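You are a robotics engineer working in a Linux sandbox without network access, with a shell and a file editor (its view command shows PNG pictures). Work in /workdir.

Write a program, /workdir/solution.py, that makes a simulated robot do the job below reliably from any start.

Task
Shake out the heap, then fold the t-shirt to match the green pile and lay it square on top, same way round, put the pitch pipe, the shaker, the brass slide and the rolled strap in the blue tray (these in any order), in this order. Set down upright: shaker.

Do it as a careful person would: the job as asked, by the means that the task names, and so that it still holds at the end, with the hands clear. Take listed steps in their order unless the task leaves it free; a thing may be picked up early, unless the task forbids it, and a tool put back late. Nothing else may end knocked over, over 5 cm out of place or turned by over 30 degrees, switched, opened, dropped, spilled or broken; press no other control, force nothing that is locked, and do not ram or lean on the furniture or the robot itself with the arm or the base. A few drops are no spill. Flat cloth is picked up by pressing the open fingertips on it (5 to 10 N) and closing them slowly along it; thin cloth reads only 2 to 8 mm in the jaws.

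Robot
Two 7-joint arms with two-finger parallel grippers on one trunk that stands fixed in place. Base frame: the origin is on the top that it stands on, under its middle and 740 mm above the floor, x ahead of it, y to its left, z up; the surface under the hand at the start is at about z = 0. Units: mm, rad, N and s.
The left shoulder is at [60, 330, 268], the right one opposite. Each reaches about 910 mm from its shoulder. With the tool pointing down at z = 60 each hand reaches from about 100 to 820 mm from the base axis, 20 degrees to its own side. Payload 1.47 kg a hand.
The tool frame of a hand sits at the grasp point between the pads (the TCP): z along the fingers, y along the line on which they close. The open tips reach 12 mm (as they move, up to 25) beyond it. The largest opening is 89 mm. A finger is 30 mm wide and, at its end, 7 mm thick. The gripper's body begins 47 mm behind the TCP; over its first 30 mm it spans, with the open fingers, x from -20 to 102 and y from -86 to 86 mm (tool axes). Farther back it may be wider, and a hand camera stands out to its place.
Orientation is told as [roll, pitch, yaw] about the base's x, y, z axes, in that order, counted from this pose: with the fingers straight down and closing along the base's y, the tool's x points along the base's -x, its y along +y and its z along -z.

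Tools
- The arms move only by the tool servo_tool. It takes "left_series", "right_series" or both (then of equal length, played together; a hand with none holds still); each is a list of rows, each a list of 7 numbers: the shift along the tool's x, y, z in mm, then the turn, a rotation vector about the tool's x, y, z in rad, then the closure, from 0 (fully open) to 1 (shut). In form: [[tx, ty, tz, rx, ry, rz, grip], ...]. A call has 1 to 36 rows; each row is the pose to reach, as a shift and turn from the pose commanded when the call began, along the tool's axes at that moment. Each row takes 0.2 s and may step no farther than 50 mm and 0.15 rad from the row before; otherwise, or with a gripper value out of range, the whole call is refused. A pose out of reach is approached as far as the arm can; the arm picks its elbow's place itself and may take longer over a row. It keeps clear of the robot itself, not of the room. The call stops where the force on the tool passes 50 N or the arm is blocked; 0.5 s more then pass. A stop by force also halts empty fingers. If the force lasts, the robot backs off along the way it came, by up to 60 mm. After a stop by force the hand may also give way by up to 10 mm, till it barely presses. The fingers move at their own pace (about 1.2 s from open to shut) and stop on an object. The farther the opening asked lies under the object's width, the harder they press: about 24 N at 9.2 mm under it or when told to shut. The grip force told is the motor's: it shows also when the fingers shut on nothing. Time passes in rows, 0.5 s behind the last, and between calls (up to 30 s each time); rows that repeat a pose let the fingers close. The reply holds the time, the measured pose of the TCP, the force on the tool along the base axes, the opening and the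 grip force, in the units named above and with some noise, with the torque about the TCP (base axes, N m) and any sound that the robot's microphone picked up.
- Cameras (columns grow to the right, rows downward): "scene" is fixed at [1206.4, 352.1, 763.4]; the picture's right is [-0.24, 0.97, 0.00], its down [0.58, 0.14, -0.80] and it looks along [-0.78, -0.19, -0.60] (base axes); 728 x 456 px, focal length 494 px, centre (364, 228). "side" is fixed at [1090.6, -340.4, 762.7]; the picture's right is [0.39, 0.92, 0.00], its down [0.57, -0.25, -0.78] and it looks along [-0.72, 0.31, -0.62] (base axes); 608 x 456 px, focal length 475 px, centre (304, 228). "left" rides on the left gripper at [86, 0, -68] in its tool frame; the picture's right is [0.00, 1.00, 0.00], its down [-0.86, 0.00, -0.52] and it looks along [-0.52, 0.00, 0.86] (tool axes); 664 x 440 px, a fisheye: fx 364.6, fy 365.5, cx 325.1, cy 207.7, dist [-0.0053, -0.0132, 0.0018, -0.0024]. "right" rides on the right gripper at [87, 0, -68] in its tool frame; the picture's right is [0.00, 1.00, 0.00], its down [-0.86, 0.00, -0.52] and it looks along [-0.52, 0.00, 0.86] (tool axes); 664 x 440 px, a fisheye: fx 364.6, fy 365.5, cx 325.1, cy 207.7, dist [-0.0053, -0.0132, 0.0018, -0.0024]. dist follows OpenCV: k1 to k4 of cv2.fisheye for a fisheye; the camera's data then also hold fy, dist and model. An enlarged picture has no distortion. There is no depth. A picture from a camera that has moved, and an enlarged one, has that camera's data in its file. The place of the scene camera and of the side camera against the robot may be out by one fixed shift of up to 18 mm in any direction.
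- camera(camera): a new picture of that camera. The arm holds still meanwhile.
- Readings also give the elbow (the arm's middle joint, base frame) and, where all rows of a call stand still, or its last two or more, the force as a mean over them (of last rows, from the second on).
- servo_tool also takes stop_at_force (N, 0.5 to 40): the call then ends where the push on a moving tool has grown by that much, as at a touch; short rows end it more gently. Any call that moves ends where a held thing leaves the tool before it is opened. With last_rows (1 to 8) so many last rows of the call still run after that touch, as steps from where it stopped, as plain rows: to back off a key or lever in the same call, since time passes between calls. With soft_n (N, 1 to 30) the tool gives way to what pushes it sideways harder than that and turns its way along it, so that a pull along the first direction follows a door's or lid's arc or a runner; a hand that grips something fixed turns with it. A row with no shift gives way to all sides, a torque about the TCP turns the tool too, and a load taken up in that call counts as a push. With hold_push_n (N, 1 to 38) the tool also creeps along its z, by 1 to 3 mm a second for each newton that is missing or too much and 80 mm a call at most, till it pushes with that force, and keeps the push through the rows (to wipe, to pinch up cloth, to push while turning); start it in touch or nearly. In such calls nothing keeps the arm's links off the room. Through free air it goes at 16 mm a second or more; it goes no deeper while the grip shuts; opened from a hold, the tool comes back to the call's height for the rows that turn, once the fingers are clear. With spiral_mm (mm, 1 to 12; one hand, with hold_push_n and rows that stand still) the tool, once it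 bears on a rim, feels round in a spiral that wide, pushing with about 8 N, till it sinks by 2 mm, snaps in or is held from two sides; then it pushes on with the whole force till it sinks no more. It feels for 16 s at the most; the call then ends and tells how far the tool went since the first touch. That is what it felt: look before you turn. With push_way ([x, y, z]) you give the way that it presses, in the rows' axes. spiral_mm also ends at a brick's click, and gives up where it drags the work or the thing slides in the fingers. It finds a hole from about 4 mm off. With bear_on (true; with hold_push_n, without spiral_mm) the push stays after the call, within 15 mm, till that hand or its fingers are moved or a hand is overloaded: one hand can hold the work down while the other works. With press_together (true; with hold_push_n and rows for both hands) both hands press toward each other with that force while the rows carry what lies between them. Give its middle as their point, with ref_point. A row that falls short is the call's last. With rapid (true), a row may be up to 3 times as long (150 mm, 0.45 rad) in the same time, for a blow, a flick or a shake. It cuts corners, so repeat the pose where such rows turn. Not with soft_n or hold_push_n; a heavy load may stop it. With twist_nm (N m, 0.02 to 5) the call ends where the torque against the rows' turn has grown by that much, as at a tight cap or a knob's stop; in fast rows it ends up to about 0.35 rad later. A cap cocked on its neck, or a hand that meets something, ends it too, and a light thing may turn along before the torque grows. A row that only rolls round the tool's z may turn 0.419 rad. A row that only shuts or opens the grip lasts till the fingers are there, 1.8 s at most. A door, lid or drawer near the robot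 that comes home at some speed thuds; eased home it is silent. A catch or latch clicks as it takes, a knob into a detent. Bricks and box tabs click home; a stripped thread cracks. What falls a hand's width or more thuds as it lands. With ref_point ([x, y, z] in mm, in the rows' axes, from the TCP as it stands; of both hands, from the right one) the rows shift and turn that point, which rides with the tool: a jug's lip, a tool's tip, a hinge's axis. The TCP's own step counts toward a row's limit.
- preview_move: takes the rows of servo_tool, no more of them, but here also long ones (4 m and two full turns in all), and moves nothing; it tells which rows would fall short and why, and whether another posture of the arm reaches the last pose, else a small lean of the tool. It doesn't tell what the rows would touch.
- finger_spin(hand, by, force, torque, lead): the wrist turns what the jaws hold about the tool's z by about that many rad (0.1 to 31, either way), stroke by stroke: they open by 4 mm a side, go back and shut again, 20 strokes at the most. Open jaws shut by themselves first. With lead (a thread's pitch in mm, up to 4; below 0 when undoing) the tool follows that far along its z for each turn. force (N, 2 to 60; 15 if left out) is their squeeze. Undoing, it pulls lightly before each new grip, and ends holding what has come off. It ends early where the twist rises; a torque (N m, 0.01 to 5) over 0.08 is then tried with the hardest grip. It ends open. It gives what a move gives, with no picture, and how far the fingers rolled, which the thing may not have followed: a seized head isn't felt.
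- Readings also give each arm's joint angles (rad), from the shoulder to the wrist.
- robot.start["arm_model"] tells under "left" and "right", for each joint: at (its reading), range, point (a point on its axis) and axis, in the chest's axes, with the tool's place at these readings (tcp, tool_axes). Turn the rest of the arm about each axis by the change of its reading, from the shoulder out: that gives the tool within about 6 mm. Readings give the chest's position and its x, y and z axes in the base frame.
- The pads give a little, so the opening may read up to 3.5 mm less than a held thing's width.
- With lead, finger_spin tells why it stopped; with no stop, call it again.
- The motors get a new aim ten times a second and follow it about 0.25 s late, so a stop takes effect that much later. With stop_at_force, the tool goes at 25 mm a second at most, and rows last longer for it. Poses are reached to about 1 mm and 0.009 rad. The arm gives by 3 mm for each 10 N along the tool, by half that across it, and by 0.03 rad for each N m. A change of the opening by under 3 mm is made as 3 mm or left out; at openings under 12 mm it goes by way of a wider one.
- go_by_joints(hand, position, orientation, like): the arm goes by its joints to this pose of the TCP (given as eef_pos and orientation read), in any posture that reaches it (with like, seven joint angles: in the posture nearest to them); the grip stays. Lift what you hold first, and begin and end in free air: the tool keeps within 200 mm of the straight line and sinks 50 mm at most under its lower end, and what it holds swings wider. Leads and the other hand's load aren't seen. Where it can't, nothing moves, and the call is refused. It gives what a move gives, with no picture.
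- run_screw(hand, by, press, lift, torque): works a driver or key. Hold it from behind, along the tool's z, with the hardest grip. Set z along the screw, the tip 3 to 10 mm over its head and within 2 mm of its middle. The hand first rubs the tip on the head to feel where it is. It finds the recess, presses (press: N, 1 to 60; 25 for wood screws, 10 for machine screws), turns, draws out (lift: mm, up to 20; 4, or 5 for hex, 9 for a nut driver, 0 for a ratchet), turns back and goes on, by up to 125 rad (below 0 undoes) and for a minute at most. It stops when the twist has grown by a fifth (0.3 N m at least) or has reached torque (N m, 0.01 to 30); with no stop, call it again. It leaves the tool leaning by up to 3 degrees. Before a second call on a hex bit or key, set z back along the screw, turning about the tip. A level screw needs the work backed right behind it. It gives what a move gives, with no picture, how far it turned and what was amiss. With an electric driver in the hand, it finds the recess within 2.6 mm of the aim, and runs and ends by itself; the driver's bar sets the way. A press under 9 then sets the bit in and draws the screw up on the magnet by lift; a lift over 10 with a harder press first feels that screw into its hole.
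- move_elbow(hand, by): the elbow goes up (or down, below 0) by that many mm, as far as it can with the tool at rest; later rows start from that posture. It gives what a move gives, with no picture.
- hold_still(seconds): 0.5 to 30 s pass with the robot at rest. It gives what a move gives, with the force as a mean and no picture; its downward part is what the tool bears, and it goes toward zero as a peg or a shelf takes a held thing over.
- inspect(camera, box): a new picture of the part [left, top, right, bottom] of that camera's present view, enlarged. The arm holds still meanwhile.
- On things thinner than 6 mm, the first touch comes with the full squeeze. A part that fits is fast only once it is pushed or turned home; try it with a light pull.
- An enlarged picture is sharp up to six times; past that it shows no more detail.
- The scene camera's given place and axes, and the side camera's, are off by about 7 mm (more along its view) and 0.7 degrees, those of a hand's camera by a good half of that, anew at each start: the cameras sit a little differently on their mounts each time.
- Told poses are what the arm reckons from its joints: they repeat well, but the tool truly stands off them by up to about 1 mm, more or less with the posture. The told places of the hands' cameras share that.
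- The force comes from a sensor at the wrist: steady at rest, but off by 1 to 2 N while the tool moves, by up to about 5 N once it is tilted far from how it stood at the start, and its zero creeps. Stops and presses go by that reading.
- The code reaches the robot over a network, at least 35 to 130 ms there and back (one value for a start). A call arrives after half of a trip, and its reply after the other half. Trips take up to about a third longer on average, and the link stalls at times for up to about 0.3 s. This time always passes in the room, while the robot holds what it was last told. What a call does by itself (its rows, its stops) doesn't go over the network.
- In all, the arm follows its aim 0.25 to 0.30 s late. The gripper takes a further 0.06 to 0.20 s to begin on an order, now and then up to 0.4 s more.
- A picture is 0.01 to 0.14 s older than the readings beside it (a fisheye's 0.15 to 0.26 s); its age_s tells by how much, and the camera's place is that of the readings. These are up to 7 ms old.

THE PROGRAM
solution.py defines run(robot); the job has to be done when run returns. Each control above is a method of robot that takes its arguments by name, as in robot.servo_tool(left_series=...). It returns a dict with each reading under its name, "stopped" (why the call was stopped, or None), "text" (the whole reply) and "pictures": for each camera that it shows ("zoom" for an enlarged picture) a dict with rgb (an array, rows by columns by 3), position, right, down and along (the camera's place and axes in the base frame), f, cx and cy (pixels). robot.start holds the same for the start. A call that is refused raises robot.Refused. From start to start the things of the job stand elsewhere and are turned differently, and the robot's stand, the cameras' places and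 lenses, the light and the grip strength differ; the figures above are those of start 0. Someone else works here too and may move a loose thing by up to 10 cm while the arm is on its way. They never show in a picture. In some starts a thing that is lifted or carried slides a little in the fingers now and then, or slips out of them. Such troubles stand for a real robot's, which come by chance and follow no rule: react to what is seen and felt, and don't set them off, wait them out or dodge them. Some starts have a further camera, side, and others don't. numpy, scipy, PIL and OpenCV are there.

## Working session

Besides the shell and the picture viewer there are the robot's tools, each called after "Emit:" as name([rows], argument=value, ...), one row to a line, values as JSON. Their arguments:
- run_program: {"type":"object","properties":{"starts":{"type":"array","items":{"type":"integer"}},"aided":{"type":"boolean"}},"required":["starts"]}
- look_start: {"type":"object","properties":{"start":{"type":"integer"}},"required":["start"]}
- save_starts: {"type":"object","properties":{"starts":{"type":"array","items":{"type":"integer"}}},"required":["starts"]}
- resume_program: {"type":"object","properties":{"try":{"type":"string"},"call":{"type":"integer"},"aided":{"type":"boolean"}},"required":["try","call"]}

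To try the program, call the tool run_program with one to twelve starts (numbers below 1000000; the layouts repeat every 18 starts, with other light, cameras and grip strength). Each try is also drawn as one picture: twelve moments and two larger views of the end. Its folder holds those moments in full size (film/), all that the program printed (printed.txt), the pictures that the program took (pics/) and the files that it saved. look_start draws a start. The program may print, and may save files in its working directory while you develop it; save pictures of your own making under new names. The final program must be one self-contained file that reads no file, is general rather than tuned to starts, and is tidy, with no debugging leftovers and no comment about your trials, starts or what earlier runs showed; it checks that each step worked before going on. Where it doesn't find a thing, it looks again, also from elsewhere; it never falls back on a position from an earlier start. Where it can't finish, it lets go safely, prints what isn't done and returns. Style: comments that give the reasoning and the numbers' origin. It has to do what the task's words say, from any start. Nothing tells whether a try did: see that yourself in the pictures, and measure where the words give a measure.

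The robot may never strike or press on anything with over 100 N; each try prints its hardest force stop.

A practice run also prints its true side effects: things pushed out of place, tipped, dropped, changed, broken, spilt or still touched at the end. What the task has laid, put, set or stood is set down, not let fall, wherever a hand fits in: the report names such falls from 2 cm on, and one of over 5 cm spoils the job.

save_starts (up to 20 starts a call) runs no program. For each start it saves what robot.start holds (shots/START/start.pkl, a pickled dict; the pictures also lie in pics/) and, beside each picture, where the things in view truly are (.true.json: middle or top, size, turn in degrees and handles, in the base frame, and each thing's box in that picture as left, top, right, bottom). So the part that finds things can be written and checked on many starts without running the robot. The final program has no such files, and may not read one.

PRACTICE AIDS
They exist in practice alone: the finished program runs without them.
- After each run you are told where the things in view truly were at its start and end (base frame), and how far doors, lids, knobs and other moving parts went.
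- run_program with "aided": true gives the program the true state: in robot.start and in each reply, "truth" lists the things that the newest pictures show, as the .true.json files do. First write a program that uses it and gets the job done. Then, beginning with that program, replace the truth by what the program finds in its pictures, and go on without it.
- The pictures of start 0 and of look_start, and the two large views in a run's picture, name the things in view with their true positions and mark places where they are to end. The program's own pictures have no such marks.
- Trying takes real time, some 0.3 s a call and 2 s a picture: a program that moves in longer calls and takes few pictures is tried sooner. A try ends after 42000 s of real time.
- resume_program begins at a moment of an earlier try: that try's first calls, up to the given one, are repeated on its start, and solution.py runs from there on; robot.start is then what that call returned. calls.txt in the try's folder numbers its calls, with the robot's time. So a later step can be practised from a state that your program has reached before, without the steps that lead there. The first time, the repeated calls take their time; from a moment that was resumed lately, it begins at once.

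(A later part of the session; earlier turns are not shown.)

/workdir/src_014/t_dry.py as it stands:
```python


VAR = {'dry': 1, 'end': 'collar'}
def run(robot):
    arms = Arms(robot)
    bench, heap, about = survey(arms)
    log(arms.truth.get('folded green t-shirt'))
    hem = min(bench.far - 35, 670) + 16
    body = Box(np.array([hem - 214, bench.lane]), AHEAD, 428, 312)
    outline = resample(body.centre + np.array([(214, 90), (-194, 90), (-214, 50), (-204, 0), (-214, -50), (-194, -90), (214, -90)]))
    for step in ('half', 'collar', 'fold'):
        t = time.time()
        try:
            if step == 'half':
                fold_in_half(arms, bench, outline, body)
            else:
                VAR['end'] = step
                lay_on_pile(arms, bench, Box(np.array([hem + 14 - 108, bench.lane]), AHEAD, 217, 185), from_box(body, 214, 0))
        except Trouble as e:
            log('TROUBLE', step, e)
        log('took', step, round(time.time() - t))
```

```bash
cd /workdir && sed -n 1,420p src/b_cloth.py
```

```text
# ---------------------------------------------------------------- seeing the shirt

# `pile` is the rectangle of the pile's top, its axis toward the collar, and `top` its height.
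# `lane` is the y of the free strip of table in which the shirt is spread, and `far` the x
# up to which the table is known to reach.
Bench = namedtuple("Bench", "pile top lane far")
SMALLEST_SHIRT = 12000  # mm2; a third of a folded one


def print_area(plan, outline):
    inside = cv2.erode(np.uint8(plan.fill(outline)), square(9)) > 0
    return (inside & ~plan.green).sum() * plan.mm ** 2


def pile_box(outline):
    """The rectangle round a folded shirt, its axis toward the notch of the collar."""
    def notch(box):
        u, v = to_box(box, outline).T
        return box.length / 2 - u[np.abs(v) < 20].max()

    axis = box_of(outline).axis
    return max((box_along(outline, turned(axis, k * np.pi / 2)) for k in range(4)), key=notch)


def outline_near(arms, xy, level):
    """The outline of the green thing that lies about there, on that level."""
    for height in (450, 620):
        plan = Plan(arms.look(xy + [20, 0], height), level, mm=1.0)
        for outline in plan.outlines(plan.green, SMALLEST_SHIRT):
            if distance(outline.mean(0), xy) < 120 and plan.shows_whole(outline):
                sketch('near', plan, [outline, box_corners(box_of(outline))])  #D
                return outline
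    raise Trouble("the pile was not found again")


def see_shirt(arms, bench, about=None, height=635):
    """The outline of the shirt, in the lane unless told otherwise, and the area of its print that shows."""
    # From 635 mm up, the camera sees 265 mm ahead.
    about = (bench.far - 255, bench.lane) if about is None else about
    for shift in ((0, 0), (60, 0), (0, 150), (0, -150)):
        plan = Plan(arms.look(np.add(about, shift), height), 4)
        # The pile is as green as the shirt, which may touch it.
        block = [np.r_[corner, z] for corner in box_corners(bench.pile, 9) for z in (4, bench.top + 2)]
        outlines = plan.outlines(plan.green & ~plan.fill(hull(plan.on_level(block))), SMALLEST_SHIRT)
        if outlines:
            # Seen from far aside, the folds of a heap would seem to lie where they don't.
            about = (about[0], outlines[0][:, 1].mean())
            if plan.shows_whole(outlines[0]) and abs(about[1] - plan.eye[1]) < 220:
                see_shirt.plan = plan  #D
                return outlines[0], print_area(plan, outlines[0])
        height = 635
    raise Trouble("the shirt was not found")


def corners(outline):
    """Where the outline turns by over 0.7 rad, judged over 18 mm to each side."""
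    before, after = outline - np.roll(outline, 9, 0), np.roll(outline, -9, 0) - outline
    turn = wrap(heading(after.T) - heading(before.T))
    sharpest = np.max([np.roll(turn, k) for k in range(-7, 8)], 0)
    return np.flatnonzero((turn >= sharpest) & (turn > 0.7))


def along_outline(outline, i, mm):
    return outline[(i + np.asarray(mm, int) // 2) % len(outline)]


def spot_in_corner(outline, i):
    """A place for both fingertips in the middle of a corner, and the way in which the corner opens."""
    way = unit(sum(unit(along_outline(outline, i, mm) - outline[i]) for mm in (20, -20)))
    return outline[i] + 18 * way, way


def spot_by_corner(outline, i):
    """A place beside a corner, just within the longer straight edge from it, and that edge's way."""
    def straight(sense):
        for length in range(16, len(outline), 2):
            edge = along_outline(outline, i, sense * np.arange(0, length + 1, 2)) - outline[i]
            if np.abs(edge @ perp(unit(edge[-1]))).max() > 5:
                return length
        return 0

    sense = max((1, -1), key=straight)
    way = unit(along_outline(outline, i, 40 * sense) - along_outline(outline, i, 4 * sense))
    return outline[i] + 20 * way + 9 * sense * perp(way), way


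def far_tips(outline):
    """The corners for the left and the right hand: the tips of the sleeves, as far as one can tell.

    Where the shoulders lie open, the tips are 490 mm apart with a nearly straight edge between
    them. In a heap, the corners that lie farthest apart are the best guess.
    """
    def worth(pair):
        i, j = pair
        chord = distance(outline[i], outline[j])
        edge = 2 * min(abs(i - j), len(outline) - abs(i - j))
        return chord + 0.3 * (outline[i, 1] - outline[j, 1]) + 300 * (chord > 440 and edge < 1.2 * chord)

    pairs = list(permutations(corners(outline), 2))
    if not pairs:
        raise Trouble("the shirt shows no corners")
    return max(pairs, key=worth)


def hem_corners(outline):
    """The left and the right end of the hem if it lies open at the far side, else None."""
    i, j = (np.argmax(outline @ [1, 0.6 * side]) for side in (1, -1))
    across = unit(outline[i] - outline[j])
    edge = np.roll(outline, -j, 0)[:(i - j) % len(outline) + 1]
    straight = np.abs((edge - outline[j]) @ perp(across)).max() < 25
    # The body is 305 mm wide, and its sides leave the hem at right angles.
    upright = all(abs((along_outline(outline, k, mm) - outline[k]) @ across) < 30 for k, mm in ((i, 80), (j, -80)))
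    return (outline[i], outline[j]) if straight and upright and 275 < distance(outline[i], outline[j]) < 340 else None


def between_sides(box, outline, first, last):
    """The box, laid midway between the outline's sides as they run from `first` to `last` along its axis."""
    u, v = to_box(box, outline).T
    sides = [(first < u) & (u < last) & (side * v > 40) for side in (1, -1)]
    if min(map(np.count_nonzero, sides)) < 20:
        raise Trouble("the shirt has lost its shape")
    left, right = (np.polyfit(u[on], v[on], 1) for on in sides)
    slope, middle = (left + right) / 2
    return Box(from_box(box, 0, middle), turned(box.axis, slope), box.length, left[1] - right[1])


def body_box(outline, left, right):
    """The rectangle of a spread shirt without its sleeves, its axis from the collar to the hem."""
    hem = Box((left + right) / 2, -perp(unit(left - right)), 0, 0)
    # The sides give a truer middle line than the corners, which the fingers have disturbed.
    return to_ends(between_sides(hem, outline, -200, -25), outline)


def near_edge(box, outline, aside):
    """How far along the box's axis the cloth begins, so far to either side of its middle."""
    u, v = to_box(box, outline).T
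    return max(u[np.abs(v - aside * side) < 6].min(initial=0) for side in (1, -1))


def to_ends(body, outline):
    """The body's rectangle, drawn out from the tips of the collar to the hem."""
    u, v = to_box(body, outline).T
    neck, hem = u[np.abs(v) < 80].min(), np.median(u[(np.abs(v) < 70) & (u > u.max() - 40)])
    return body._replace(centre=from_box(body, (neck + hem) / 2, 0), length=hem - neck)


# ---------------------------------------------------------------- handling cloth

def tip_pose(hand, point, camera_way, opening, lean):
    """The pose that has the lowest edge of the fingertips at the point's height."""
    pose = make_pose(hand, point, camera_way, opening, lean)
    axes = tool_axes(pose)
    pose[:3] += [0, 0, FINGER_HALF_WIDTH * abs(axes[2, 0])] - tip_depth(opening) * axes[:, 2]
    return pose


def pinch_pose(hand, xy, camera_way, least_tilt=0.0):
    """Both fingertips on flat cloth. The hand tilts in the fingers' own plane, so they press alike."""
    lean = lean_to_reach(hand, [*xy, 25], camera_way, span=ARM_SPAN + 8)
    if np.linalg.norm(lean) < least_tilt:
        lean = least_tilt * camera_way
    return tip_pose(hand, [*xy, 0.3], camera_way, 26, lean)


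def approach(hand, pose):
    """Poses 150 and 100 mm over a pinch."""
    return [reaching(hand, moved(pose, up=150)), moved(pose, up=100)]


def pinch(arms, poses, inward, push=5.5):
    """Presses the open tips on the cloth and shuts them; a hand that misses tries nearer to `inward`."""
    arms.travel({hand: approach(hand, pose) for hand, pose in poses.items()}, clear=150)
    unloaded = {hand: arms.upward_force(hand) for hand in poses}
    for _ in range(3):
        arms.go({hand: [moved(pose, up=30), moved(pose, up=9), pose] for hand, pose in poses.items()})
        for _ in range(3):
            excess = {hand: arms.upward_force(hand) - unloaded[hand] - push for hand in poses}
            # The arm gives by 0.3 mm for each newton.
            nearer = {hand: moved(arms.aim[hand], up=np.clip(0.33 * more, -2, 9))
                      for hand, more in excess.items() if not -0.55 * push < more < push}
            if not nearer:
                break
            arms.go(nearer)
        arms.grip(poses, 0)
        # Two layers read 2 mm or more.
        poses = {hand: moved(pose, by=8 * unit(inward - pose[:2])) for hand, pose in poses.items() if arms.opening(hand) < 1.2}
        if not poses:
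            return
        log('MISSED PINCH', list(poses))  #D
    raise Trouble("the cloth could not be pinched")


def carry(arms, goals, **options):
    """Moves hands that hold cloth, and checks that they still do."""
    arms.go({hand: [moved(pose, opening=0) for pose in poses] for hand, poses in goals.items()}, **options)
    if min(map(arms.opening, goals)) < 0.8:
        raise Trouble("the cloth slipped out of the fingers")


def release(arms, sweeps):
    """Opens, and sweeps low before rising, which draws the fingers out of cloth that hooks round them."""
    def path(hand, sweep):
        opened = moved(arms.aim[hand], opening=38)
        return [opened, moved(opened, sweep, 10), reaching(hand, moved(opened, sweep, 70))]

    arms.go({hand: path(hand, sweep) for hand, sweep in sweeps.items()})


def let_go(arms, bench):
    """Lowers whatever cloth is held, opens the hands and takes them aside, into the posture they began in."""
    held = [hand for hand in HANDS if arms.aim[hand][6] > 0.95]
    if len(held) == 2 and arms.aim["left"][2] > 330:
        arms.play(arms.paths(side_by_side(450, bench.lane, 140, 120)))
    if held:
        arms.feel({hand: moved(arms.aim[hand], up=min(45 - arms.aim[hand][2], -1)) for hand in held}, step=5, force=4)
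        release(arms, {hand: (0, 0) for hand in held})
    arms.travel({})
    arms.untangle()


def retried(step, arms, bench, *arguments):
    """Runs a step that begins with a look of its own; after trouble, the hands let go and it begins anew."""
    for tries_left in (2, 1, 0):
        try:
            return step(arms, bench, *arguments)
        except Trouble as trouble:
            log('RETRY', step.__name__, trouble)  #D
            let_go(arms, bench)
            if not tries_left:
                raise
            print("Trying again:", trouble)


# ---------------------------------------------------------------- shaking out

def side_by_side(x, y, half_gap, z):
    """Both hands, shut, to either side of y. Their cameras point inward, clear of the cloth below."""
    points = {hand: [x, y + SIDE[hand] * half_gap, z] for hand in HANDS}
    return {hand: make_pose(hand, point, [0, -SIDE[hand]], 0, lean_to_reach(hand, point, span=600))
            for hand, point in points.items()}


def shake(arms, x, y, half_gap, low, high):
    arms.play(in_turn(*(side_by_side(x, y, half_gap, z) for z in (low, high, low, high, high))), rapid=True)


def drag_within_reach(arms, outline, i, hand):
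    """If `hand` can't pinch that corner, the other one drags it nearer; tells whether it did."""
    def tilt(xy):
        return np.linalg.norm(lean_to_reach(hand, [*xy, 20], span=ARM_SPAN + 8))

    spot, way = spot_in_corner(outline, i)
    # Tilted by over 0.8 rad, the fingers no longer gather the cloth.
    if tilt(spot) < 0.79:
        return False
    way_to_go = next((mm for mm in range(0, 300, 5) if tilt(spot + [0, SIDE[hand] * mm]) < 0.55), 300)
    shift = np.array([-10, SIDE[hand] * (way_to_go + 8)])
    helper = other(hand)
    pinch(arms, {helper: pinch_pose(helper, spot, way, 0.4)}, outline.mean(0), push=4)
    carry(arms, {helper: [moved(arms.aim[helper], 15 * unit(shift), 8), moved(arms.aim[helper], shift, 5)]})
    release(arms, {helper: (0, 0)})
    return True


def shake_by_sleeves(arms, bench, outline, heaped):
    """Lifts the shirt by two far tips, pulls it taut, shakes it and lays it down toward the robot."""
    tips = dict(zip(HANDS, far_tips(outline)))
    for hand, i in tips.items():
        if drag_within_reach(arms, outline, i, hand):
            return
    poses = {}
    for hand, i in tips.items():
        spot, way = spot_by_corner(outline, i) if heaped and hand == hand_at(outline.mean(0)) else spot_in_corner(outline, i)
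        # A hand that reaches far has to tilt away from its shoulder; beside a heap, a tilt keeps the camera off it.
        if np.linalg.norm(lean_to_reach(hand, [*spot, 20], span=ARM_SPAN + 8)) > 0.3:
            way = unit(spot - SHOULDER[hand])
        poses[hand] = pinch_pose(hand, spot, way, 0.35 * (heaped and hand != hand_at(outline.mean(0))))
    sketch('tips', see_shirt.plan, [outline], [p[:2] + 24.5 * tool_axes(p)[:2, 2] for p in poses.values()])  #D
    pinch(arms, poses, outline.mean(0), push=4.5)
    # Held at 430 mm, the shirt hangs clear of the table and of the pile; both arms reach that near the middle.
    y = np.clip(bench.lane, -120, 170)
    toward = np.sign(bench.lane - outline[:, 1].mean())
    lifted = {hand: moved(arms.aim[hand], (-25, 30 * (SIDE[hand] + toward)), 130) for hand in HANDS}
    carry(arms, in_turn(lifted, side_by_side(520, y, 200, 430)))
    # Slowly and lightly: a pull of 3 N can draw a tip out of the fingers.
    arms.feel({hand: moved(arms.aim[hand], (0, 57 * SIDE[hand])) for hand in HANDS}, step=3, force=1.2)
    half_gap = (arms.aim["left"][1] - arms.aim["right"][1]) / 2 - 4
    shake(arms, 520, y, half_gap, 340, 430)
    arms.robot.camera(camera='scene')  #D
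    # The lower edge lands at the far side, and the hands close in so that the sleeves stay within the lane.
    x = min(bench.far - 15, 680)
    carry(arms, in_turn(side_by_side(x, bench.lane, half_gap, 360), side_by_side(x - 255, bench.lane, half_gap - 20, 130),
                        side_by_side(max(x - 340, 290), bench.lane, min(half_gap, 185), 48)))
    release(arms, {hand: (0, 0) for hand in HANDS})


def shake_by_hem(arms, bench, left, right):
    """Lifts the shirt by the corners of its hem, shakes it and casts it down flat, the collar near."""
    across = unit(left - right)
    spots = {"left": left - 18 * across + 11 * perp(across), "right": right + 18 * across + 11 * perp(across)}
    pinch(arms, {hand: pinch_pose(hand, spot, -SIDE[hand] * across) for hand, spot in spots.items()},
          (left + right) / 2 + 200 * perp(across))
    half_gap = distance(*spots.values()) / 2 + 2
    carry(arms, in_turn(side_by_side(left[0] - 140, bench.lane, half_gap, 220), side_by_side(300, bench.lane, half_gap, 485)))
    shake(arms, 300, bench.lane, half_gap, 420, 510)
    start, end = np.array([190, 465]), np.array([min(bench.far - 35, 670), 38])
    carry(arms, in_turn(side_by_side(start[0], bench.lane, half_gap, start[1])))
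    # A brisk cast, forward a little ahead of downward, lands the shoulders first and drags the sleeves open.
    cast = start + (end - start) * np.array([(0.24, 0.16), (0.47, 0.38), (0.69, 0.62), (0.87, 0.84), (1, 1), (1, 1)])
    arms.play(in_turn(*(side_by_side(x, bench.lane, half_gap, z) for x, z in cast)), rapid=True)
    release(arms, {hand: (10, 0) for hand in HANDS})


def spread_shirt(arms, bench, about):
    """Shakes the shirt out till it lies flat and face down; returns the rectangle of its body, or None."""
    outline, _ = see_shirt(arms, bench, about, 420)
    for _ in range(6):
        hem = hem_corners(outline)
        log('SPREAD', hem, area(outline), time.strftime('%H:%M:%S'))  #D
        if hem:
            shake_by_hem(arms, bench, *hem)
        else:
            # Spread out, the shirt covers 140000 mm2.
            shake_by_sleeves(arms, bench, outline, heaped=area(outline) < 60000)
        outline, printed = see_shirt(arms, bench)
        sketch('spread', see_shirt.plan, [outline])  #D
        hem = hem_corners(outline)
        # From the collar to the hem it measures 425 mm; its print, on the chest, covers 4000 mm2.
        if hem and np.ptp(outline @ perp(unit(hem[0] - hem[1]))) > 405 and printed < 1000:
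            return body_box(outline, *hem)
    return None


# ---------------------------------------------------------------- folding

FOLD_ROLL = 17.0  # the length of cloth that the roll of a fold and the jaws take up


def flap_path(start, end, level, end_level):
    """Points on a flattened half circle: the flap stays slack, so the rest is not dragged along."""
    span = distance(start, end)
    return [np.r_[(start + end) / 2 + (start - end) / 2 * np.cos(t), (0.36 * span + 8) * np.sin(t) + level + (end_level - level) * t / np.pi]
            for t in np.linspace(0, np.pi, max(5, int(span / 30)) + 1)]


def fold_flap(arms, body, start, end, end_level):
    """One hand, whichever reaches better, takes the cloth at `start` over to `end` (in the body's axes)."""
    start, end = from_box(body, *start), from_box(body, *end)

    def awkward(hand):
        reach = distance([start, end], SHOULDER[hand])
        return max(reach.max() - 640, 2 * (ARM_FOLDED - reach.min()), 0) + 0.01 * reach.max()

    hand = min(HANDS, key=awkward)
    pinch(arms, {hand: pinch_pose(hand, start, body.axis)}, body.centre)
    carry(arms, {hand: [tip_pose(hand, point, body.axis, 0, lean_to_reach(hand, point + [0, 0, 25]))
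                        for point in flap_path(start, end, 0, end_level)[1:]]})
    release(arms, {hand: 22 * unit(end - start)})


def sleeve_flap(body, outline, side, width):
    """Where to take a sleeve, where to lay it and on what level, in the body's axes.

    Taken 125 mm from the collar, it turns the shoulder in along a line parallel to the side.
    """
    u, v = to_box(body, outline).T
    i = np.argmax(side * v - 0.7 * np.abs(u + body.length / 2 - 125))
    start = np.array([u[i], v[i] - 13 * side])
    log('sleeve', side, start + [body.length / 2, 0])  #D
    return start, (start[0], side * (width + FOLD_ROLL) - start[1]), 11 if side > 0 else 16


def hem_flap(body, outline, side, width):
    """The same for a corner of the hem, which the sleeve has already drawn in a little.

    It stops 30 mm short of the hem; any farther, and the side seam would drag the whole shirt along.
    """
    u, v = to_box(body, outline).T
    i = np.argmax(np.where(u > body.length / 2 - 120, side * v + 0.8 * u, -np.inf))
    log('hem corner', side, u[i] - body.length / 2, v[i])  #D
    start = to_box(body, spot_in_corner(outline, i)[0])
    return start, (body.length / 2 - 30, side * (width + FOLD_ROLL - body.width / 2)), 11


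def fold_sides(arms, bench, body, flap):
    """Folds in that flap on both sides, where it still stands out."""
    # Doubled and laid on the pile, the strip settles some 17 mm wider.
    width = bench.pile.width - 13
    outline = see_shirt(arms, bench)[0]
    sketch('fold', see_shirt.plan, [outline, box_corners(body._replace(width=width))])  #D
    for side in (1, -1):
        start, end, level = flap(body, outline, side, width)
        if side * start[1] > width / 2 + 10:
            fold_flap(arms, body, start, end, level)


def check_size(name, box, length, width):
    """Beyond 45 mm, a fold has come undone or the cloth has bunched."""
    if max(abs(box.length - length), abs(box.width - width)) > 45:
        raise Trouble(f"the {name} measures {box.length:.0f} by {box.width:.0f} mm")


# Ways for one of two hands to hold a band of cloth by its side: which way the camera points
# (1 inward, -1 outward), how far the fingers tilt inward, and how far the hand is turned.
# An inward camera needs a tilt that lifts it over the other hand.
HOLDS = [(camera, tilt, turn) for camera, tilts in ((-1, (0.15, 0.3, 0.42)), (1, (0.45, 0.6, 0.78)))
         for tilt in tilts for turn in (0, 0.4, -0.4, 0.8, -0.8)]
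# The point midway between the two hands' fingertips, the band's axis, half the hands' gap, and their opening.
Station = namedtuple("Station", "point axis half_gap opening")


def held_path(hand, hold, stations):
    """How awkward that hold is along the stations, and the hand's poses at them."""
    camera, tilt, turn = hold
    poses, extra = [], []
    for point, axis, half_gap, opening in stations:
        inward = -SIDE[hand] * perp(axis)
        # Tilted fingers touch with their outer corner.
        tip = point - np.r_[(half_gap - 12 * np.sin(tilt)) * inward, 0]
        way = turned(inward, turn)
```

```bash
cd /workdir && sed -n 420,540p src/b_cloth.py; cat src/c_things.py src/d_run.py
```

```text
        way = turned(inward, turn)
        lean = tilt * way
        for _ in range(2):
            lean = lean_to_reach(hand, tip_pose(hand, tip, way, 0, lean), lean=tilt * way)
        poses.append(tip_pose(hand, tip, camera * way, opening, lean))
        extra.append(distance(lean, tilt * way))
    last = max(k for k, station in enumerate(stations) if not station.opening)
    camera_low = min((tool_axes(poses[k]) @ [102, 0, -47 - 24])[2] for k in (0, last)) < 15
    unwinds = np.abs(np.diff([pose[5] for pose in poses])).max() > 2
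    # At the pinch, any further lean would lift one fingertip off the cloth.
    return abs(turn) + 0.3 * tilt + 6 * extra[0] + extra[last] + 100 * (camera_low or unwinds), poses


def carry_with_both(arms, held, leaving, push, inward):
    """Pinches a band of cloth with both hands at the first station, carries it, lets go and withdraws.

    The arms work close together, so the whole way is tried out first, the way out included.
    """
    def reached(paths):
        return arms.can_reach({hand: approach(hand, poses[0]) + poses for hand, poses in paths.items()})

    arms.travel({})
    choices = []
    for hand in HANDS:
        ranked = sorted((held_path(hand, hold, held + leaving) + (hold,) for hold in HOLDS), key=lambda choice: choice[0])
        choices.append(list(islice((choice for choice in ranked if choice[0] < 100 and reached({hand: choice[1]})), 8)))
    for left, right in sorted(product(*choices), key=lambda pair: pair[0][0] + pair[1][0]):
        paths = {"left": left[1], "right": right[1]}
        if reached(paths):
            break
    else:
        log('NO HOLD', [[(round(c[0], 2), c[2]) for c in cs] for cs in choices])  #D
        raise Trouble("the two hands can't reach along the way")
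    log('HOLD', round(left[0], 2), left[2], round(right[0], 2), right[2])  #D
    pinch(arms, {hand: poses[0] for hand, poses in paths.items()}, inward, push)
    carry(arms, {hand: poses[1:len(held)] for hand, poses in paths.items()})
    arms.robot.camera(camera='scene')  #D
    arms.go({hand: poses[len(held):] for hand, poses in paths.items()})


def fold_in_half(arms, bench, body):
    """Takes the collar end over to the hem, which brings the chest up; returns the rectangle of the strip it was."""
    outline = see_shirt(arms, bench)[0]
    strip = to_ends(between_sides(body, outline, 50 - body.length / 2, body.length / 2 - 25), outline)
    sketch('fold', see_shirt.plan, [outline, box_corners(strip)])  #D
    u, v = to_box(strip, outline).T  #D
    log('STRIP', strip, to_box(body, strip.centre), [[round(side * (side * v[np.abs(u - at) < 6]).max(initial=0)) for side in (1, -1)] for at in np.linspace(-strip.length / 2 + 45, strip.length / 2 - 20, 7)])  #D
    check_size("strip", box_along(outline, strip.axis), body.length, bench.pile.width)
    # The shoulders slope; both fingertips have to be on the cloth.
    start = near_edge(strip, outline, 72) + 21
    # The collar has to stand out 32 mm past the hem, to hide it under the neckline and the shoulders' slope.
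    overhang = 32
    # The collar ends 17 mm farther on than it lay from the fingers.
    end = overhang - start - 17
    log('half', start + strip.length / 2, overhang, end - strip.length / 2)  #D
    path = flap_path(from_box(strip, start, 0), from_box(strip, end, 0), 2.5, 19)
    held = [Station(point, strip.axis, half_gap, 0) for point, half_gap in zip(path, np.linspace(64, 68, len(path)))]
    # Sweeping on before they rise, the fingers turn out the collar, which they had held doubled back.
    leaving = [Station(path[-1] + np.r_[on * strip.axis, up], strip.axis, 68, 38) for on, up in ((0, 0), (35, 10), (35, 60), (-80, 170))]
    carry_with_both(arms, [held[0]._replace(opening=30)] + held[1:], leaving, 5.5, strip.centre)
    return strip


def raised(spot, way, length, level):
    """Points by which cloth that lies from `spot` along `way` is peeled up, till `length` of it hangs."""
    return [np.r_[spot + way * length * on, level + length * up] for on, up in ((0, 0), (0.2, 0.42), (0.55, 0.78), (1, 1))]


def lay_on_pile(arms, bench, strip):
    """Lets the folded shirt hang from both hands by its fold, and lays it on the pile without dragging.

    Held by the fold, no layer can slip out, and its own weight draws it smooth. Returns the pile's rectangle.
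    """
    outline = outline_near(arms, from_box(strip, strip.length / 4, 0), 15)
    packet = box_along(outline, strip.axis)
    log('PACKET', packet, time.strftime('%H:%M:%S'))  #D
    check_size("packet", packet, bench.pile.length, bench.pile.width)
    packet = between_sides(packet, outline, 15 - packet.length / 2, packet.length / 2 - 45)
    # Someone may have moved the pile meanwhile.
    pile = box_of(outline_near(arms, bench.pile.centre, bench.top - 3), bench.pile.axis)
    # The open jaws span 40 mm, all of which they gather. Let go, the fold ends 30 mm from their middle.
    hanging = max(packet.length, pile.length) - 36
    up = raised(from_box(packet, near_edge(packet, outline, 62) + 21, 0), packet.axis, hanging, 4)
    down = raised(from_box(pile, 30 - pile.length / 2, 0), pile.axis, hanging, bench.top + 10)[::-1]
    over_table, over_pile = (np.r_[point[:2], down[0][2] + 30] for point in (up[-1], down[0]))
    held = [Station(up[0], packet.axis, 62, 40)] + [Station(point, packet.axis, 65, 0) for point in up[1:] + [over_table]]
    # A wait over the pile lets the swing die down.
    held += [Station(point, pile.axis, 65, 0) for point in [over_pile] * 3 + down]
    leaving = [Station(point, pile.axis, 65, 50) for point in (down[-1], down[-1] + [0, 0, 30], down[-2] + [0, 0, 10], down[-3])]
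    log('transfer', packet, hanging, up[0], down[-1])  #D
    carry_with_both(arms, held, leaving + [Station(over_table, packet.axis, 120, 50)], 7, packet.centre)
    return pile


def check_on_pile(arms, bench):
    """The task allows 25 mm between the edges of the shirt and those of the pile."""
    outline = outline_near(arms, bench.pile.centre, bench.top + 15)
    log('LAID', box_of(outline, bench.pile.axis), to_box(bench.pile, outline).min(0), to_box(bench.pile, outline).max(0), bench.pile, time.strftime('%H:%M:%S'))  #D
    arms.robot.inspect(camera=hand_at(bench.pile.centre), box=[180, 40, 470, 300])  #D
    beyond = outside_box(bench.pile, outline).max()
    if beyond > 25:
        raise Trouble(f"it stands out from the pile by {beyond:.0f} mm")


def fold_shirt(arms, bench, heap):
    body = retried(spread_shirt, arms, bench, heap)
    if body is None:
        raise Trouble("the shirt would not lie flat and face down")
    log('BODY', body, time.strftime('%H:%M:%S'))  #D
    for flap in (sleeve_flap, hem_flap):
        retried(fold_sides, arms, bench, body, flap)
    strip = retried(fold_in_half, arms, bench, body)
    pile = retried(lay_on_pile, arms, bench, strip)
    check_on_pile(arms, bench._replace(pile=pile))


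# ---------------------------------------------------------------- the small things

# All four are upright cylinders. Sizes are as measured; `face` is the width of the coloured top
# where only the top bears the colour. `slot` is the place in the tray, along and across it: two
# rows, each with a wide and a narrow thing, set so that the fingers fit beside them.
Kind = namedtuple("Kind", "name colour diameter height face slot")
PIPE = Kind("pitch pipe", "red", 52, 17, 46, (36, 24))
SLIDE = Kind("brass slide", "yellow", 25, 50, None, (36, -42))
STRAP = Kind("rolled strap", "purple", 46, 40, 46, (-36, 29))
SHAKER = Kind("shaker", "yellow", 36, 52, None, (-36, -37))
KINDS = (PIPE, SLIDE, STRAP, SHAKER)
TRAY_RIM, TRAY_FLOOR = 36.0, 4.0
BASE_PLATE = 66.0  # radius of an arm's foot
# `lying` is the way of a fallen thing's axis, and None for one that stands; `floor` is the level it rests on.
Thing = namedtuple("Thing", "kind xy lying floor")
AROUND = np.array([way_of(a) for a in np.linspace(0, 2 * np.pi, 24, endpoint=False)])


def colour_masks(plan):
    """Colours are judged against the wood's, which takes out the light and the colour cast."""
    r, g, b = np.moveaxis(np.log(plan.rgb + 6), -1, 0)
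    wood = plan.seen & (r - b > 0.35) & (r - g > 0.1) & (g > np.log(40))
    if not wood.any():
        raise Trouble("the table is not in the picture")
    reddish, bluish = r - g - np.median((r - g)[wood]), b - g - np.median((b - g)[wood])
    masks = {"red": (reddish > 0.3) & (bluish > -0.15),
             # In strong light, yellow turns pale: then it is less red than the wood, rather than less blue.
             "yellow": (bluish + np.minimum(reddish, 0) < -0.25) & (r > g - 0.03),
             "band": reddish > 0.3,
             "dark": g < np.median(g[wood]) - 0.3,
             "purple": (bluish > 0.55) & (reddish > -0.27),
             "blue": (bluish > 0.5) & (reddish < -0.4)}
    return {colour: mask & plan.seen for colour, mask in masks.items()}


def rims(kind, xy, lying, floor):
    """Points on the edges that bound a thing's colour."""
    radius = kind.diameter / 2
    if lying is not None:
        ring = np.c_[AROUND[:, :1] * perp(lying), AROUND[:, 1] + 1] * radius
        return np.vstack([ring + np.r_[xy + end * kind.height / 2 * lying, floor] for end in (1, -1)])
    top = np.c_[xy + AROUND * (kind.face or kind.diameter) / 2, np.full(len(AROUND), floor + kind.height)]
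    # In the tray, glossy sides mirror its blue.
    return top if kind.face or floor else np.vstack([top, top - [0, 0, kind.height]])


def fit_thing(plan, outline, kind, lying, floor):
    """Shifts a model till it reaches as far as the outline in all directions; gives the misfit too."""
    extent, xy = (outline @ AROUND.T).max(0), outline.mean(0)
    for _ in range(5):
        gap = extent - (plan.on_level(rims(kind, xy, lying, floor)) @ AROUND.T).max(0)
        xy = xy + 1.8 * gap @ AROUND / len(AROUND)
    # Blur and the colour threshold widen or narrow an outline evenly, so that counts for half.
    # In doubt, the slide stands.
    return np.hypot(gap.std(), gap.mean() / 2) + 0.7 * (kind is SLIDE and lying is not None), Thing(kind, xy, lying, floor)


def models(colour, masks, patch):
    """The kinds and attitudes that a patch of that colour may show."""
    if colour != "yellow":
        return [(kind, None) for kind in KINDS if kind.colour == colour]
    # The yellow things are tall and may have fallen over. The shaker then shows over 170 mm2 of its red bands.
    if masks["band"][patch].sum() > 120:
        return [(SHAKER, lying) for lying in (None, *AROUND[:12])]
    # A slide that stands shows its dark bore.
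    standing = (SHAKER, SLIDE) if masks["dark"][patch].sum() > 40 else (SHAKER,)
    return [(kind, None) for kind in standing] + [(SLIDE, lying) for lying in AROUND[:12]]


def find_things(pic, tray=None):
    """The tray, as the rectangle of its rim, and the things by kind, as far as the picture shows them."""
    y = pic["position"][1]
    plan = Plan(pic, TRAY_RIM, (40, 720, y - 380, y + 380), mm=1.0)
    masks = colour_masks(plan)
    for rim in map(hull, plan.outlines(masks["blue"], 12000)):
        if box_fill(rim) > 0.93 and plan.shows_whole(rim):
            tray = box_of(rim)
            break
    fits = []
    for colour in ("red", "yellow", "purple"):
        # Closing bridges the pipe's letters, the shaker's bands and streaks of glare.
        mask = cv2.morphologyEx(np.uint8(masks[colour]), cv2.MORPH_CLOSE, square(9))
        for outline in plan.outlines(mask, 200)[:8]:
            floor = TRAY_FLOOR * (tray is not None and outside_box(tray, outline.mean(0)) < 0)
            fits.append(min((fit_thing(plan, outline, *model, floor) for model in models(colour, masks, plan.fill(hull(outline)))),
                            key=lambda fit: fit[0]))
    things = {thing.kind: thing for misfit, thing in sorted(fits, key=lambda fit: -fit[0]) if misfit < 2.9}
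    log('   see', *[(t.kind.name[:5], float(round(m, 1)), t.xy.round().tolist(), t.lying) for m, t in fits if m < 4])  #D
    sketch('things', plan, [plan.on_level(rims(*t)) for t in things.values()] + ([box_corners(tray)] if tray else []))  #D
    return tray, things


def survey_things(arms, hand, about):
    """Looks from one place after another till the tray and all four things have been seen."""
    tray, things = None, {}
    # Shiny tops glare when seen from straight above, so the later views are from well aside.
    for shift, height in (((0, 0), 450), ((-60, 170), 450), ((-60, -190), 450), ((-90, 0), 400), ((40, 0), 620)):
        tray, seen = find_things(arms.look(about + shift, height, hand), tray)
        log('   err', *[(k.name[:5], t.xy - arms.truth[k.name]['centre'][:2], arms.truth[k.name]['tilt']) for k, t in seen.items() if k.name in arms.truth])  #D
        things = {**seen, **things}
        if tray and len(things) == len(KINDS):
            break
    if tray is None:
        raise Trouble("the tray was not found")
    return tray, things


def footprint(thing):
    """Radius and height of the room that a thing takes."""
    kind = thing.kind
    if thing.lying is None:
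        return kind.diameter / 2, kind.height
    return np.hypot(kind.diameter, kind.height) / 2, kind.diameter


def clearance(pose, things, tray):
    """The least room between the hand, on its way down to the pose, and what stands about."""
    opening = (1 - pose[6]) * FULL_OPENING
    # Fingers are 7 mm thick at the tip and widen toward their links; the camera's bracket reaches
    # 102 mm to the side, 47 mm behind the TCP.
    points = [(x, side * (opening / 2 + out * thick), tip_depth(opening) - back)
              for back, thick in ((0, 7), (15, 10), (30, 13), (45, 22), (60, 36))
              for x in (-FINGER_HALF_WIDTH, 0, FINGER_HALF_WIDTH) for side in (1, -1) for out in (0, 1)]
    points += [(x, y, -47) for x in (50, 75, 102) for y in (-20, 0, 20)]
    points = pose[:3] + np.array(points) @ tool_axes(pose).T
    xy, z = points[:, :2], points[:, 2]
    rooms = [np.maximum(np.abs(outside_box(tray, xy) + 2) - 2, z - TRAY_RIM)]
    rooms += [distance(xy, foot) - BASE_PLATE for foot in SHOULDER.values()]
    for thing in things:
        radius, height = footprint(thing)
        rooms.append(np.maximum(distance(xy, thing.xy) - radius, z - height - TRAY_FLOOR))
    return np.min(rooms)


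def grasp_pose(hand, thing, camera_way, tilt):
    """Open fingers round a thing. They tilt in their own plane only, so they still meet it flat."""
    kind = thing.kind
    # Tips 28 mm under the top hold a standing thing above its middle and stay clear of the tray's rim.
    lowest = max(kind.height - 28, 4) if thing.lying is None else 4
    pose = make_pose(hand, [*thing.xy, 0], camera_way, kind.diameter + 17, tilt * camera_way)
    pad = np.r_[thing.xy, thing.floor + lowest + FINGER_HALF_WIDTH * np.sin(abs(tilt)) + 10]
    pose[:3] = pad - (tip_depth(kind.diameter) - 10) * tool_axes(pose)[:, 2]
    return pose


def others(things, thing):
    return [t for t in things.values() if t is not thing]


def plan_grasp(arms, hand, wanted, things, tray):
    """One of the wanted things and the grasp with the most room that the arm can reach."""
    options = []
    for thing in wanted:
        for camera_way in AROUND if thing.lying is None else (thing.lying, -thing.lying):
            for tilt in (0, -0.2, -0.35, 0.3, 0.55):
                pose = grasp_pose(hand, thing, camera_way, tilt)
                # Over 10 mm of room is enough; then an upright hand and a short way to the tray count.
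                worth = (min(clearance(pose, others(things, thing), tray), 10) - 8 * abs(tilt) + camera_way @ tray.axis
                         - distance(thing.xy, tray.centre) / 40)
                options.append((worth, thing, camera_way, tilt, pose))
    for worth, thing, camera_way, tilt, pose in sorted(options, key=lambda option: -option[0])[:80]:
        if arms.can_reach({hand: [moved(pose, up=100), pose]}):
            log('grasp', thing.kind.name, round(worth, 1), camera_way, tilt, round(clearance(pose, others(things, thing), tray), 1))  #D
            return thing, camera_way, pose
    raise Trouble("no way was found to take the " + wanted[0].kind.name)


def still_there(pic, thing):
    """Whether the thing's colour shows over most of where it should."""
    x, y = thing.xy
    plan = Plan(pic, TRAY_RIM, (x - 150, x + 150, y - 150, y + 150), mm=1.0)
    share = colour_masks(plan)[thing.kind.colour][plan.fill(hull(plan.on_level(rims(*thing))))].mean()
    log('   there', thing.kind.name, round(share, 2))  #D
    return share > 0.4


def pick_up(arms, hand, thing, grasp):
    """Takes the thing after a last look from just above it."""
    kind = thing.kind
    arms.hurry({hand: [moved(grasp, up=100)] * 2})
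    if not still_there(arms.picture(hand), thing):
        raise Trouble("the " + kind.name + " has moved")
    arms.go({hand: moved(grasp, up=thing.floor + footprint(thing)[1] - grasp[2] + 35)})
    if arms.feel({hand: grasp}, step=5, force=6):
        raise Trouble("the fingers met something beside the " + kind.name)
    arms.grip([hand], 0)
    if abs(arms.opening(hand) - kind.diameter) > 7:
        raise Trouble("the " + kind.name + " was missed")


def turned_to(hand, thing, grasp, xy, floor, camera_way):
    """The pose that has the held thing at that place. A turn about the vertical alone keeps it upright."""
    turn = yaw_for(hand, xy, camera_way) - grasp[5]
    return np.r_[xy + turned(grasp[:2] - thing.xy, turn), grasp[2] + floor - thing.floor, turned(grasp[3:5], turn), grasp[5] + turn, 1]


def set_down(arms, hand, thing, down, floor, rest):
    """Carries the held thing low, so that it has not far to fall, and sets it down by touch."""
    kind = thing.kind
    route = np.linspace(thing.xy, down[:2], 30)
    over = max([TRAY_RIM] + [footprint(t)[1] + t.floor for t in rest
                             if distance(route, t.xy).min() < footprint(t)[0] + footprint(thing)[0] + 14]) + 8
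    arms.go({hand: [moved(arms.aim[hand], up=over - thing.floor)] * 2 + [moved(down, up=over - floor)] * 2}, step=35)
    if arms.opening(hand) < kind.diameter - 7:
        raise Trouble("the " + kind.name + " slipped out")
    touched = arms.feel({hand: moved(down, up=-6)}, step=3, force=3)
    log('   set', kind.name, touched, arms.aim[hand][2] - down[2])  #D
    arms.grip([hand], kind.diameter + 10)
    arms.go({hand: moved(arms.aim[hand], up=70)})


def free_slot(thing, rest, tray):
    """The thing's own place in the tray or, if another has landed there, the place with the most room."""
    def room(xy):
        return min([distance(xy, t.xy) - footprint(t)[0] for t in rest], default=np.inf)

    slot = from_box(tray, *thing.kind.slot)
    if room(slot) > thing.kind.diameter / 2 + 6:
        return slot
    grid = [from_box(tray, u, v) for u, v in product(range(-48, 49, 4), repeat=2)]
    return max(grid, key=lambda xy: min(room(xy), -outside_box(tray, xy) - 4))


def put_in_tray(arms, hand, wanted, things, tray):
    thing, _, grasp = plan_grasp(arms, hand, wanted, things, tray)
    pick_up(arms, hand, thing, grasp)
    rest = others(things, thing)
    down = turned_to(hand, thing, grasp, free_slot(thing, rest, tray), TRAY_FLOOR, tray.axis)
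    set_down(arms, hand, thing, down, TRAY_FLOOR, rest)


def stand_up(arms, hand, thing, foot, spot, things, tray):
    """Stands a fallen thing on a free spot; `foot` is a place toward which its lower end points.

    The hand takes it tilted as far as the camera's bracket allows, and swings through a right angle.
    Where there is no room for that grasp, it only lays the thing on the spot. Returns the new `foot`.
    """
    kind, rest = thing.kind, others(things, thing)
    upward = thing.lying * np.copysign(1, thing.lying @ (thing.xy - foot))
    outward = unit(spot - SHOULDER[hand])
    tilt = -0.55
    grasp = grasp_pose(hand, thing, upward, tilt)
    way = unit(outward + AHEAD)
    beside, above = (grasp[:2] - thing.xy) @ upward, grasp[2] - thing.floor - kind.diameter / 2
    down = make_pose(hand, [*(spot - above * way), kind.height / 2 + beside], way, 0, (tilt + np.pi / 2) * way)
    if clearance(grasp, rest, tray) > 4 and arms.can_reach({hand: [moved(grasp, up=100), grasp, moved(down, up=45), down]}):
        log('STAND UP', upward, spot, round(clearance(grasp, rest, tray), 1))  #D
        pick_up(arms, hand, thing, grasp)
        set_down(arms, hand, thing, down, 0, rest)
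        return spot
    _, camera_way, grasp = plan_grasp(arms, hand, [thing], things, tray)
    log('LAY OUT', upward, spot)  #D
    pick_up(arms, hand, thing, grasp)
    set_down(arms, hand, thing, turned_to(hand, thing, grasp, spot, 0, np.sign(camera_way @ upward) * perp(outward)), 0, rest)
    return spot - kind.height * perp(outward)


def in_tray(tray, thing):
    upright = thing.lying is None or thing.kind is not SHAKER
    return upright and outside_box(tray, thing.xy) < -thing.kind.diameter / 2 + 3


def fill_tray(arms, bench, about):
    """Puts the things in the tray one by one, with a new look each time; returns the kinds left out."""
    hand = hand_at(about)
    # The lane is empty by now. A hand that lies nearly level needs its work 560 mm or more from the shoulder.
    ahead = SHOULDER[hand][0] + np.sqrt(max(560 ** 2 - (SHOULDER[hand][1] - bench.lane) ** 2, 0))
    spot = np.array([min(max(ahead, 450), bench.far - 60), bench.lane])
    foot = about
    for tries_left in range(4 * len(KINDS), -1, -1):
        tray, things = survey_things(arms, hand, about + [50, 0])
        left_out = [kind for kind in KINDS if kind not in things or not in_tray(tray, things[kind])]
        wanted = [things[kind] for kind in left_out if kind in things]
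        if not wanted or not tries_left:
            return left_out
        places = [tray.centre] + [thing.xy for thing in things.values()]
        shaker = things.get(SHAKER)
        try:
            if shaker and shaker.lying is not None:
                places.append(spot)
                foot = stand_up(arms, hand, shaker, foot, spot, things, tray)
            else:
                # Should the shaker topple, its top will point away from where it stood.
                foot = shaker.xy if shaker else foot
                put_in_tray(arms, hand, wanted, things, tray)
        except Trouble as trouble:
            print("Trying again:", trouble)
            log("TROUBLE", trouble)  #D
            arms.grip([hand], 70)
        about = (np.min(places, 0) + np.max(places, 0)) / 2


# ---------------------------------------------------------------- the job

def feel_height(arms, xy):
    """The height of what lies there, by a light touch."""
    hand = hand_at(xy)
    arms.travel({hand: [make_pose(hand, [*xy, 130], AHEAD)] * 2})
    if not arms.feel({hand: moved(arms.aim[hand], up=-100)}, step=5, force=1.5):
        raise Trouble("the pile was not felt")
    return arms.aim[hand][2] - tip_depth(0)


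def survey(arms):
    """Finds the pile, the heap and the small things; returns the bench and the places of the other two."""
    greens, tray, things = [], None, {}
    for y in (-380, 380, 0, -600, 600):
        pic = arms.look(np.array([400, y]), 635)
        plan = Plan(pic, 30)
        if len(greens) < 2:
            # The pile is the squarer one, and shows its print.
            greens = sorted(plan.outlines(plan.green, SMALLEST_SHIRT)[:2], key=lambda o: -box_fill(o) - print_area(plan, o) / area(o))
        found, seen = find_things(pic)
        if found:
            tray, things = found, {**seen, **things}
        if len(greens) > 1 and len(things) > 2:
            break
    else:
        raise Trouble("the pile, the heap and the tray were not all found")
    pile, heap = greens
    places = np.array([thing.xy for thing in things.values()])
    about = (tray.centre + places.mean(0)) / 2
    arms.calibrate({hand_at(pile.mean(0)): pile.mean(0), other(hand_at(pile.mean(0))): about})
    top = feel_height(arms, box_of(pile).centre)
    # The outline is that of the top shirt's rounded edge, 3 mm lower.
    pile = pile_box(outline_near(arms, box_of(pile).centre, top - 3))
    # The lane lies midway between the pile's board, 20 mm wider than the pile, and the small things,
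    # but no farther from the board than the 245 mm that a sleeve reaches.
    side = np.sign(about[1] - pile.centre[1])
    board = (side * box_corners(pile)[:, 1]).max() + 20
    lane = side * min((board + (side * places[:, 1]).min() - 25) / 2, board + 245)
    far = see_shirt(arms, Bench(pile, top, lane, None), heap.mean(0) + [25, 0], 420)[0][:, 0].max()
    log('BENCH', pile, top, lane, far)  #D
    return Bench(pile, top, lane, far), heap.mean(0) + [25, 0], about


def run(robot):
    undone = ["the shirt is not folded onto the pile", "the small things are not in the tray"]
    try:
        arms = Arms(robot)
        bench, heap, about = survey(arms)
        try:
            fold_shirt(arms, bench, heap)
            del undone[0]
        except (Trouble, robot.Refused) as trouble:
            undone[0] += f" ({trouble})"
            log('FAILED', trouble)  #D
            let_go(arms, bench)
        left_out = fill_tray(arms, bench, about)
        log('LEFT OUT', left_out)  #D
        undone[-1:] = [f"the {kind.name} was not seen in its place in the tray" for kind in left_out]
        arms.travel({})
    except (Trouble, robot.Refused) as trouble:
        print("Stopped:", trouble)
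        log('STOPPED', trouble)  #D
    print("Not done: " + "; ".join(undone) if undone else "Done.")
```

```bash
cd /workdir && cat src/t_dry.py; cat dev/fake2.py; cat dev/sum.sh; ls runs | tail -30
```

```text
VAR = {'dry': 1}
def dry_run(arms, paths):
    arms.travel({hand: approach(hand, poses[0]) for hand, poses in paths.items()}, clear=150)
    arms.go({hand: [moved(p, up=max(45 - p[2], 0), opening=38) for p in poses] for hand, poses in paths.items()})
    log('DRY END', [round(distance(arms.aim[h][:3], paths[h][-1][:3])) for h in paths])


def run(robot):
    arms = Arms(robot)
    arms.calibrate = lambda spots: None
    bench, heap, about = survey(arms)
    log(arms.truth.get('folded green t-shirt'))
    hem = min(bench.far - 35, 670) + 16
    body = Box(np.array([hem - 214, bench.lane]), AHEAD, 428, 186)
    outline = resample(body.centre + np.array([(214, 90), (-194, 90), (-214, 50), (-204, 0), (-214, -50), (-194, -90), (214, -90)]))
    packet = Box(np.array([hem + 22 - 110, bench.lane]), AHEAD, 220, 188)
    for step in ('half', 'fold'):
        t = time.time()
        try:
            if step == 'half':
                fold_in_half(arms, bench, outline, body)
                arms.look(packet.centre + [20, 0], 450)
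            else:
                lay_on_pile(arms, bench, resample(box_corners(packet)), packet)
                arms.look(bench.pile.centre + [20, 0], 450)
        except Trouble as e:
            log('TROUBLE', step, e)
        log('took', step, round(time.time() - t))
"""Stand-in robot without physics. Paints a flat scene for each picture; the shirt's outline is scripted. Catches coding errors, endless loops and over-long rows."""
import sys, pickle, json, glob, os, time, numpy as np, cv2
sys.path.insert(0,'/workdir/dev')
from util import load
from scipy.spatial.transform import Rotation as Rot
D=np.diag([-1.,1,-1])
class Refused(Exception): pass
class Fake:
    Refused=Refused
    def __init__(s,n):
        s.start=pickle.load(open(f'/workdir/shots/{n%18}/start.pkl','rb')); s.st=dict(s.start); s.st['text']=''; s.st['stopped']=None; s.width=3; s.calls=0; s.low=1e9
    def servo_tool(s,**k):
        s.st=dict(s.st); lim=3 if k.get('rapid') else 1; s.calls+=1; assert s.calls<900
        s.st['stopped']='touch' if k.get('stop_at_force') in (1.5,1.2,3) else None
        for h in ('left','right'):
            rows=k.get(h+'_series')
            if not rows: continue
            assert len(rows)<=36 and np.isfinite(rows).all()
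            prev=np.zeros(7)
            for r in rows:
                r=np.array(r); assert np.linalg.norm(r[:3]-prev[:3])<=50*lim,(r,prev)
                assert (Rot.from_rotvec(r[3:6])*Rot.from_rotvec(prev[3:6]).inv()).magnitude()<=0.15*lim,(r,prev); prev=r
            if k.get('stop_at_force')==1.5: r[:3]*=.57
            if k.get('stop_at_force')==1.2: r[:3]*=.3
            R=Rot.from_euler('xyz',s.st[h+'_orientation']).as_matrix()@D
            s.st[h+'_eef_pos']=[float(v) for v in np.round(s.st[h+'_eef_pos']+R@r[:3],1)]
            s.st[h+'_orientation']=list(Rot.from_matrix(R@Rot.from_rotvec(r[3:6]).as_matrix()@D).as_euler('xyz'))
            s.st[h+'_width']=round(max(s.width,89*(1-r[6])),1); n=len(rows)
            s.st[h+'_force']=[0,0,5. if s.st[h+'_eef_pos'][2]<40 else 0.]
        s.st['t']+=0.2*n+0.6
        return s.st
    def camera(s,camera): return {'pictures':{camera:s.pic}}
    def inspect(s,camera,box): return {'pictures':{'zoom':None}}
    def hold_still(s,seconds): return s.st
    def go_by_joints(s,hand,position,orientation,like):
        s.st=dict(s.st); s.st[hand+'_eef_pos']=list(position); s.st[hand+'_orientation']=list(orientation); return s.st
    def preview_move(s,**k):
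        if max(map(len,k.values()))>36: print('preview too long'); raise Refused()
        return {'text':'every row is in reach'}
def outline(G,run,n,k):
    fs=[f for f in sorted(glob.glob(f'/workdir/runs/{run}_start{n}/pics/*.png')) if ('left' in f or 'right' in f) and '000_' not in f]
    plan=G['Plan'](load(fs[k]),4); return plan,plan.outlines(plan.green,12000)[0]
def main(n):
    os.makedirs(f'/tmp/fake/x_start{n}',exist_ok=True); os.chdir(f'/tmp/fake/x_start{n}')
    for f in glob.glob('*'): os.remove(f)
    G={}; exec(compile(open('/workdir/solution.py').read(),'solution.py','exec'),G); G['sketch']=lambda *a:None
    T={}
    for f in glob.glob(f'/workdir/shots/{n}/pics/*.true.json'):
        for t in json.load(open(f))['things']: T[t['name']]=t
    r=Fake(n); r.pic=load('/workdir/runs/010_start2/pics/002_left.png')
    P={0:(318,-247,19),1:(289,-328,-8),2:(291,-470,2),3:(363,-249,3),4:(335,-202,-21),5:(351,-368,-15),6:(315,-309,13),7:(275,-93,-6),9:(315,-446,-20),10:(330,-397,4),11:(347,-467,-6),12:(331,-386,24),13:(355,-366,-21),15:(305,-212,-2),16:(243,-573,-21)}.get(n,(300,-330,0))
    p=T.get('folded green t-shirt') or dict(centre=P,yaw=P[2]-90); pile=G['Box'](np.array(p['centre'][:2]),G['way_of'](np.radians(p['yaw']+90)),216,179)
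    heap=np.array(T['green t-shirt']['centre'][:2]); names=[k.name for k in G['KINDS']]
    things={k:G['Thing'](k,np.array(T[k.name]['centre'][:2]),G['way_of'](n) if k is G['SHAKER'] and n%2 else None,0) for k in G['KINDS']}
    tray=G['Box'](np.array(T['lesson box']['top'][:2]),G['AHEAD'],156,146)
    board=G['box_corners'](pile)[:,1].max()+20; lane=min((board+min(t.xy[1] for t in things.values())-25)/2,board+245); far=heap[0]+100
    def survey(arms):
        for xy in (pile.centre,heap,tray.centre): arms.look(xy+[20,0],450)
        G['feel_height'](arms,pile.centre)
        return G['Bench'](pile,48,lane,far),heap,(tray.centre+things[G['SHAKER']].xy)/2
    script=[(2,3,heap)]+([(10,4,heap+[0,30]),(10,5,None)] if n in (10,11,12) else [])+[(2,4,None),(2,5,None),(2,5,None),(2,6,None),(2,8,None)]
    def see_shirt(arms,bench,about=None,height=635):
        arms.look(np.array((bench.far-255,bench.lane) if about is None else about),height)
        m,k,at=script.pop(0) if len(script)>1 else script[0]
        plan,o=outline(G,'010',m,k); see_shirt.plan=plan
        return (o-o.mean(0)+at if at is not None else o+[min(far-35,670)+16-650,lane+(117 if m==2 else 41)]),0
    def outline_near(arms,xy,level):
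        arms.look(xy+[20,0],450); return G['resample'](G['box_corners'](pile if level>30 else G['Box'](np.array(xy),G['AHEAD'],218,186)))
    def survey_things(arms,hand,about,*a):
        arms.look(about,450,hand); return tray,dict(things)
    old=G['pick_up']
    def pick_up(arms,hand,thing,*a):
        r.width=thing.kind.diameter; return old(arms,hand,thing,*a)
    old2=G['set_down']
    def set_down(arms,hand,thing,down,floor,rest):
        old2(arms,hand,thing,down,floor,rest); stood=np.hypot(*down[3:5])>.9
        things[thing.kind]=thing._replace(xy=down[:2],floor=floor,lying=None if thing.lying is None or stood else G['way_of'](down[5]))
    G.update(survey=survey,see_shirt=see_shirt,outline_near=outline_near,survey_things=survey_things,still_there=lambda *a:True,pick_up=pick_up,set_down=set_down)
    t=time.time(); G['run'](r); print(n,'ok calls',r.calls,'sim',round(r.st['t']),'cpu',round(time.time()-t,1))
for n in map(int,sys.argv[1:]): main(n)
#!/bin/bash
# usage: sum.sh run [starts]
r=$1; shift; ss="$@"; [ -z "$ss" ] && ss=$(ls -d runs/${r}_start* | sed 's/.*start//')
for s in $ss; do echo "== $s ($((s%18)))"; grep -E "${K:-STRIP|PACKET|LAID|HOLD|RETRY|FAILED|UNTANGLE|MISSED}" runs/${r}_start$s/log.txt | sed -E 's/([0-9]+\.[0-9]{2})[0-9]+/\1/g; s/Box\(centre=array|axis=array|length=|width=| [0-9:]{8}$//g; s/ +/ /g' | cut -c1-${W:-230}; done
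015_start16
015_start17
015_start3
015_start4
015_start6
015_start7
016_start144
016_start145
016_start146
016_start147
016_start148
016_start149
016_start150
016_start151
016_start153
016_start155
016_start156
016_start160
017_start181
017_start182
017_start183
017_start187
017_start188
017_start190
017_start192
017_start193
017_start194
017_start195
017_start196
017_start197
```

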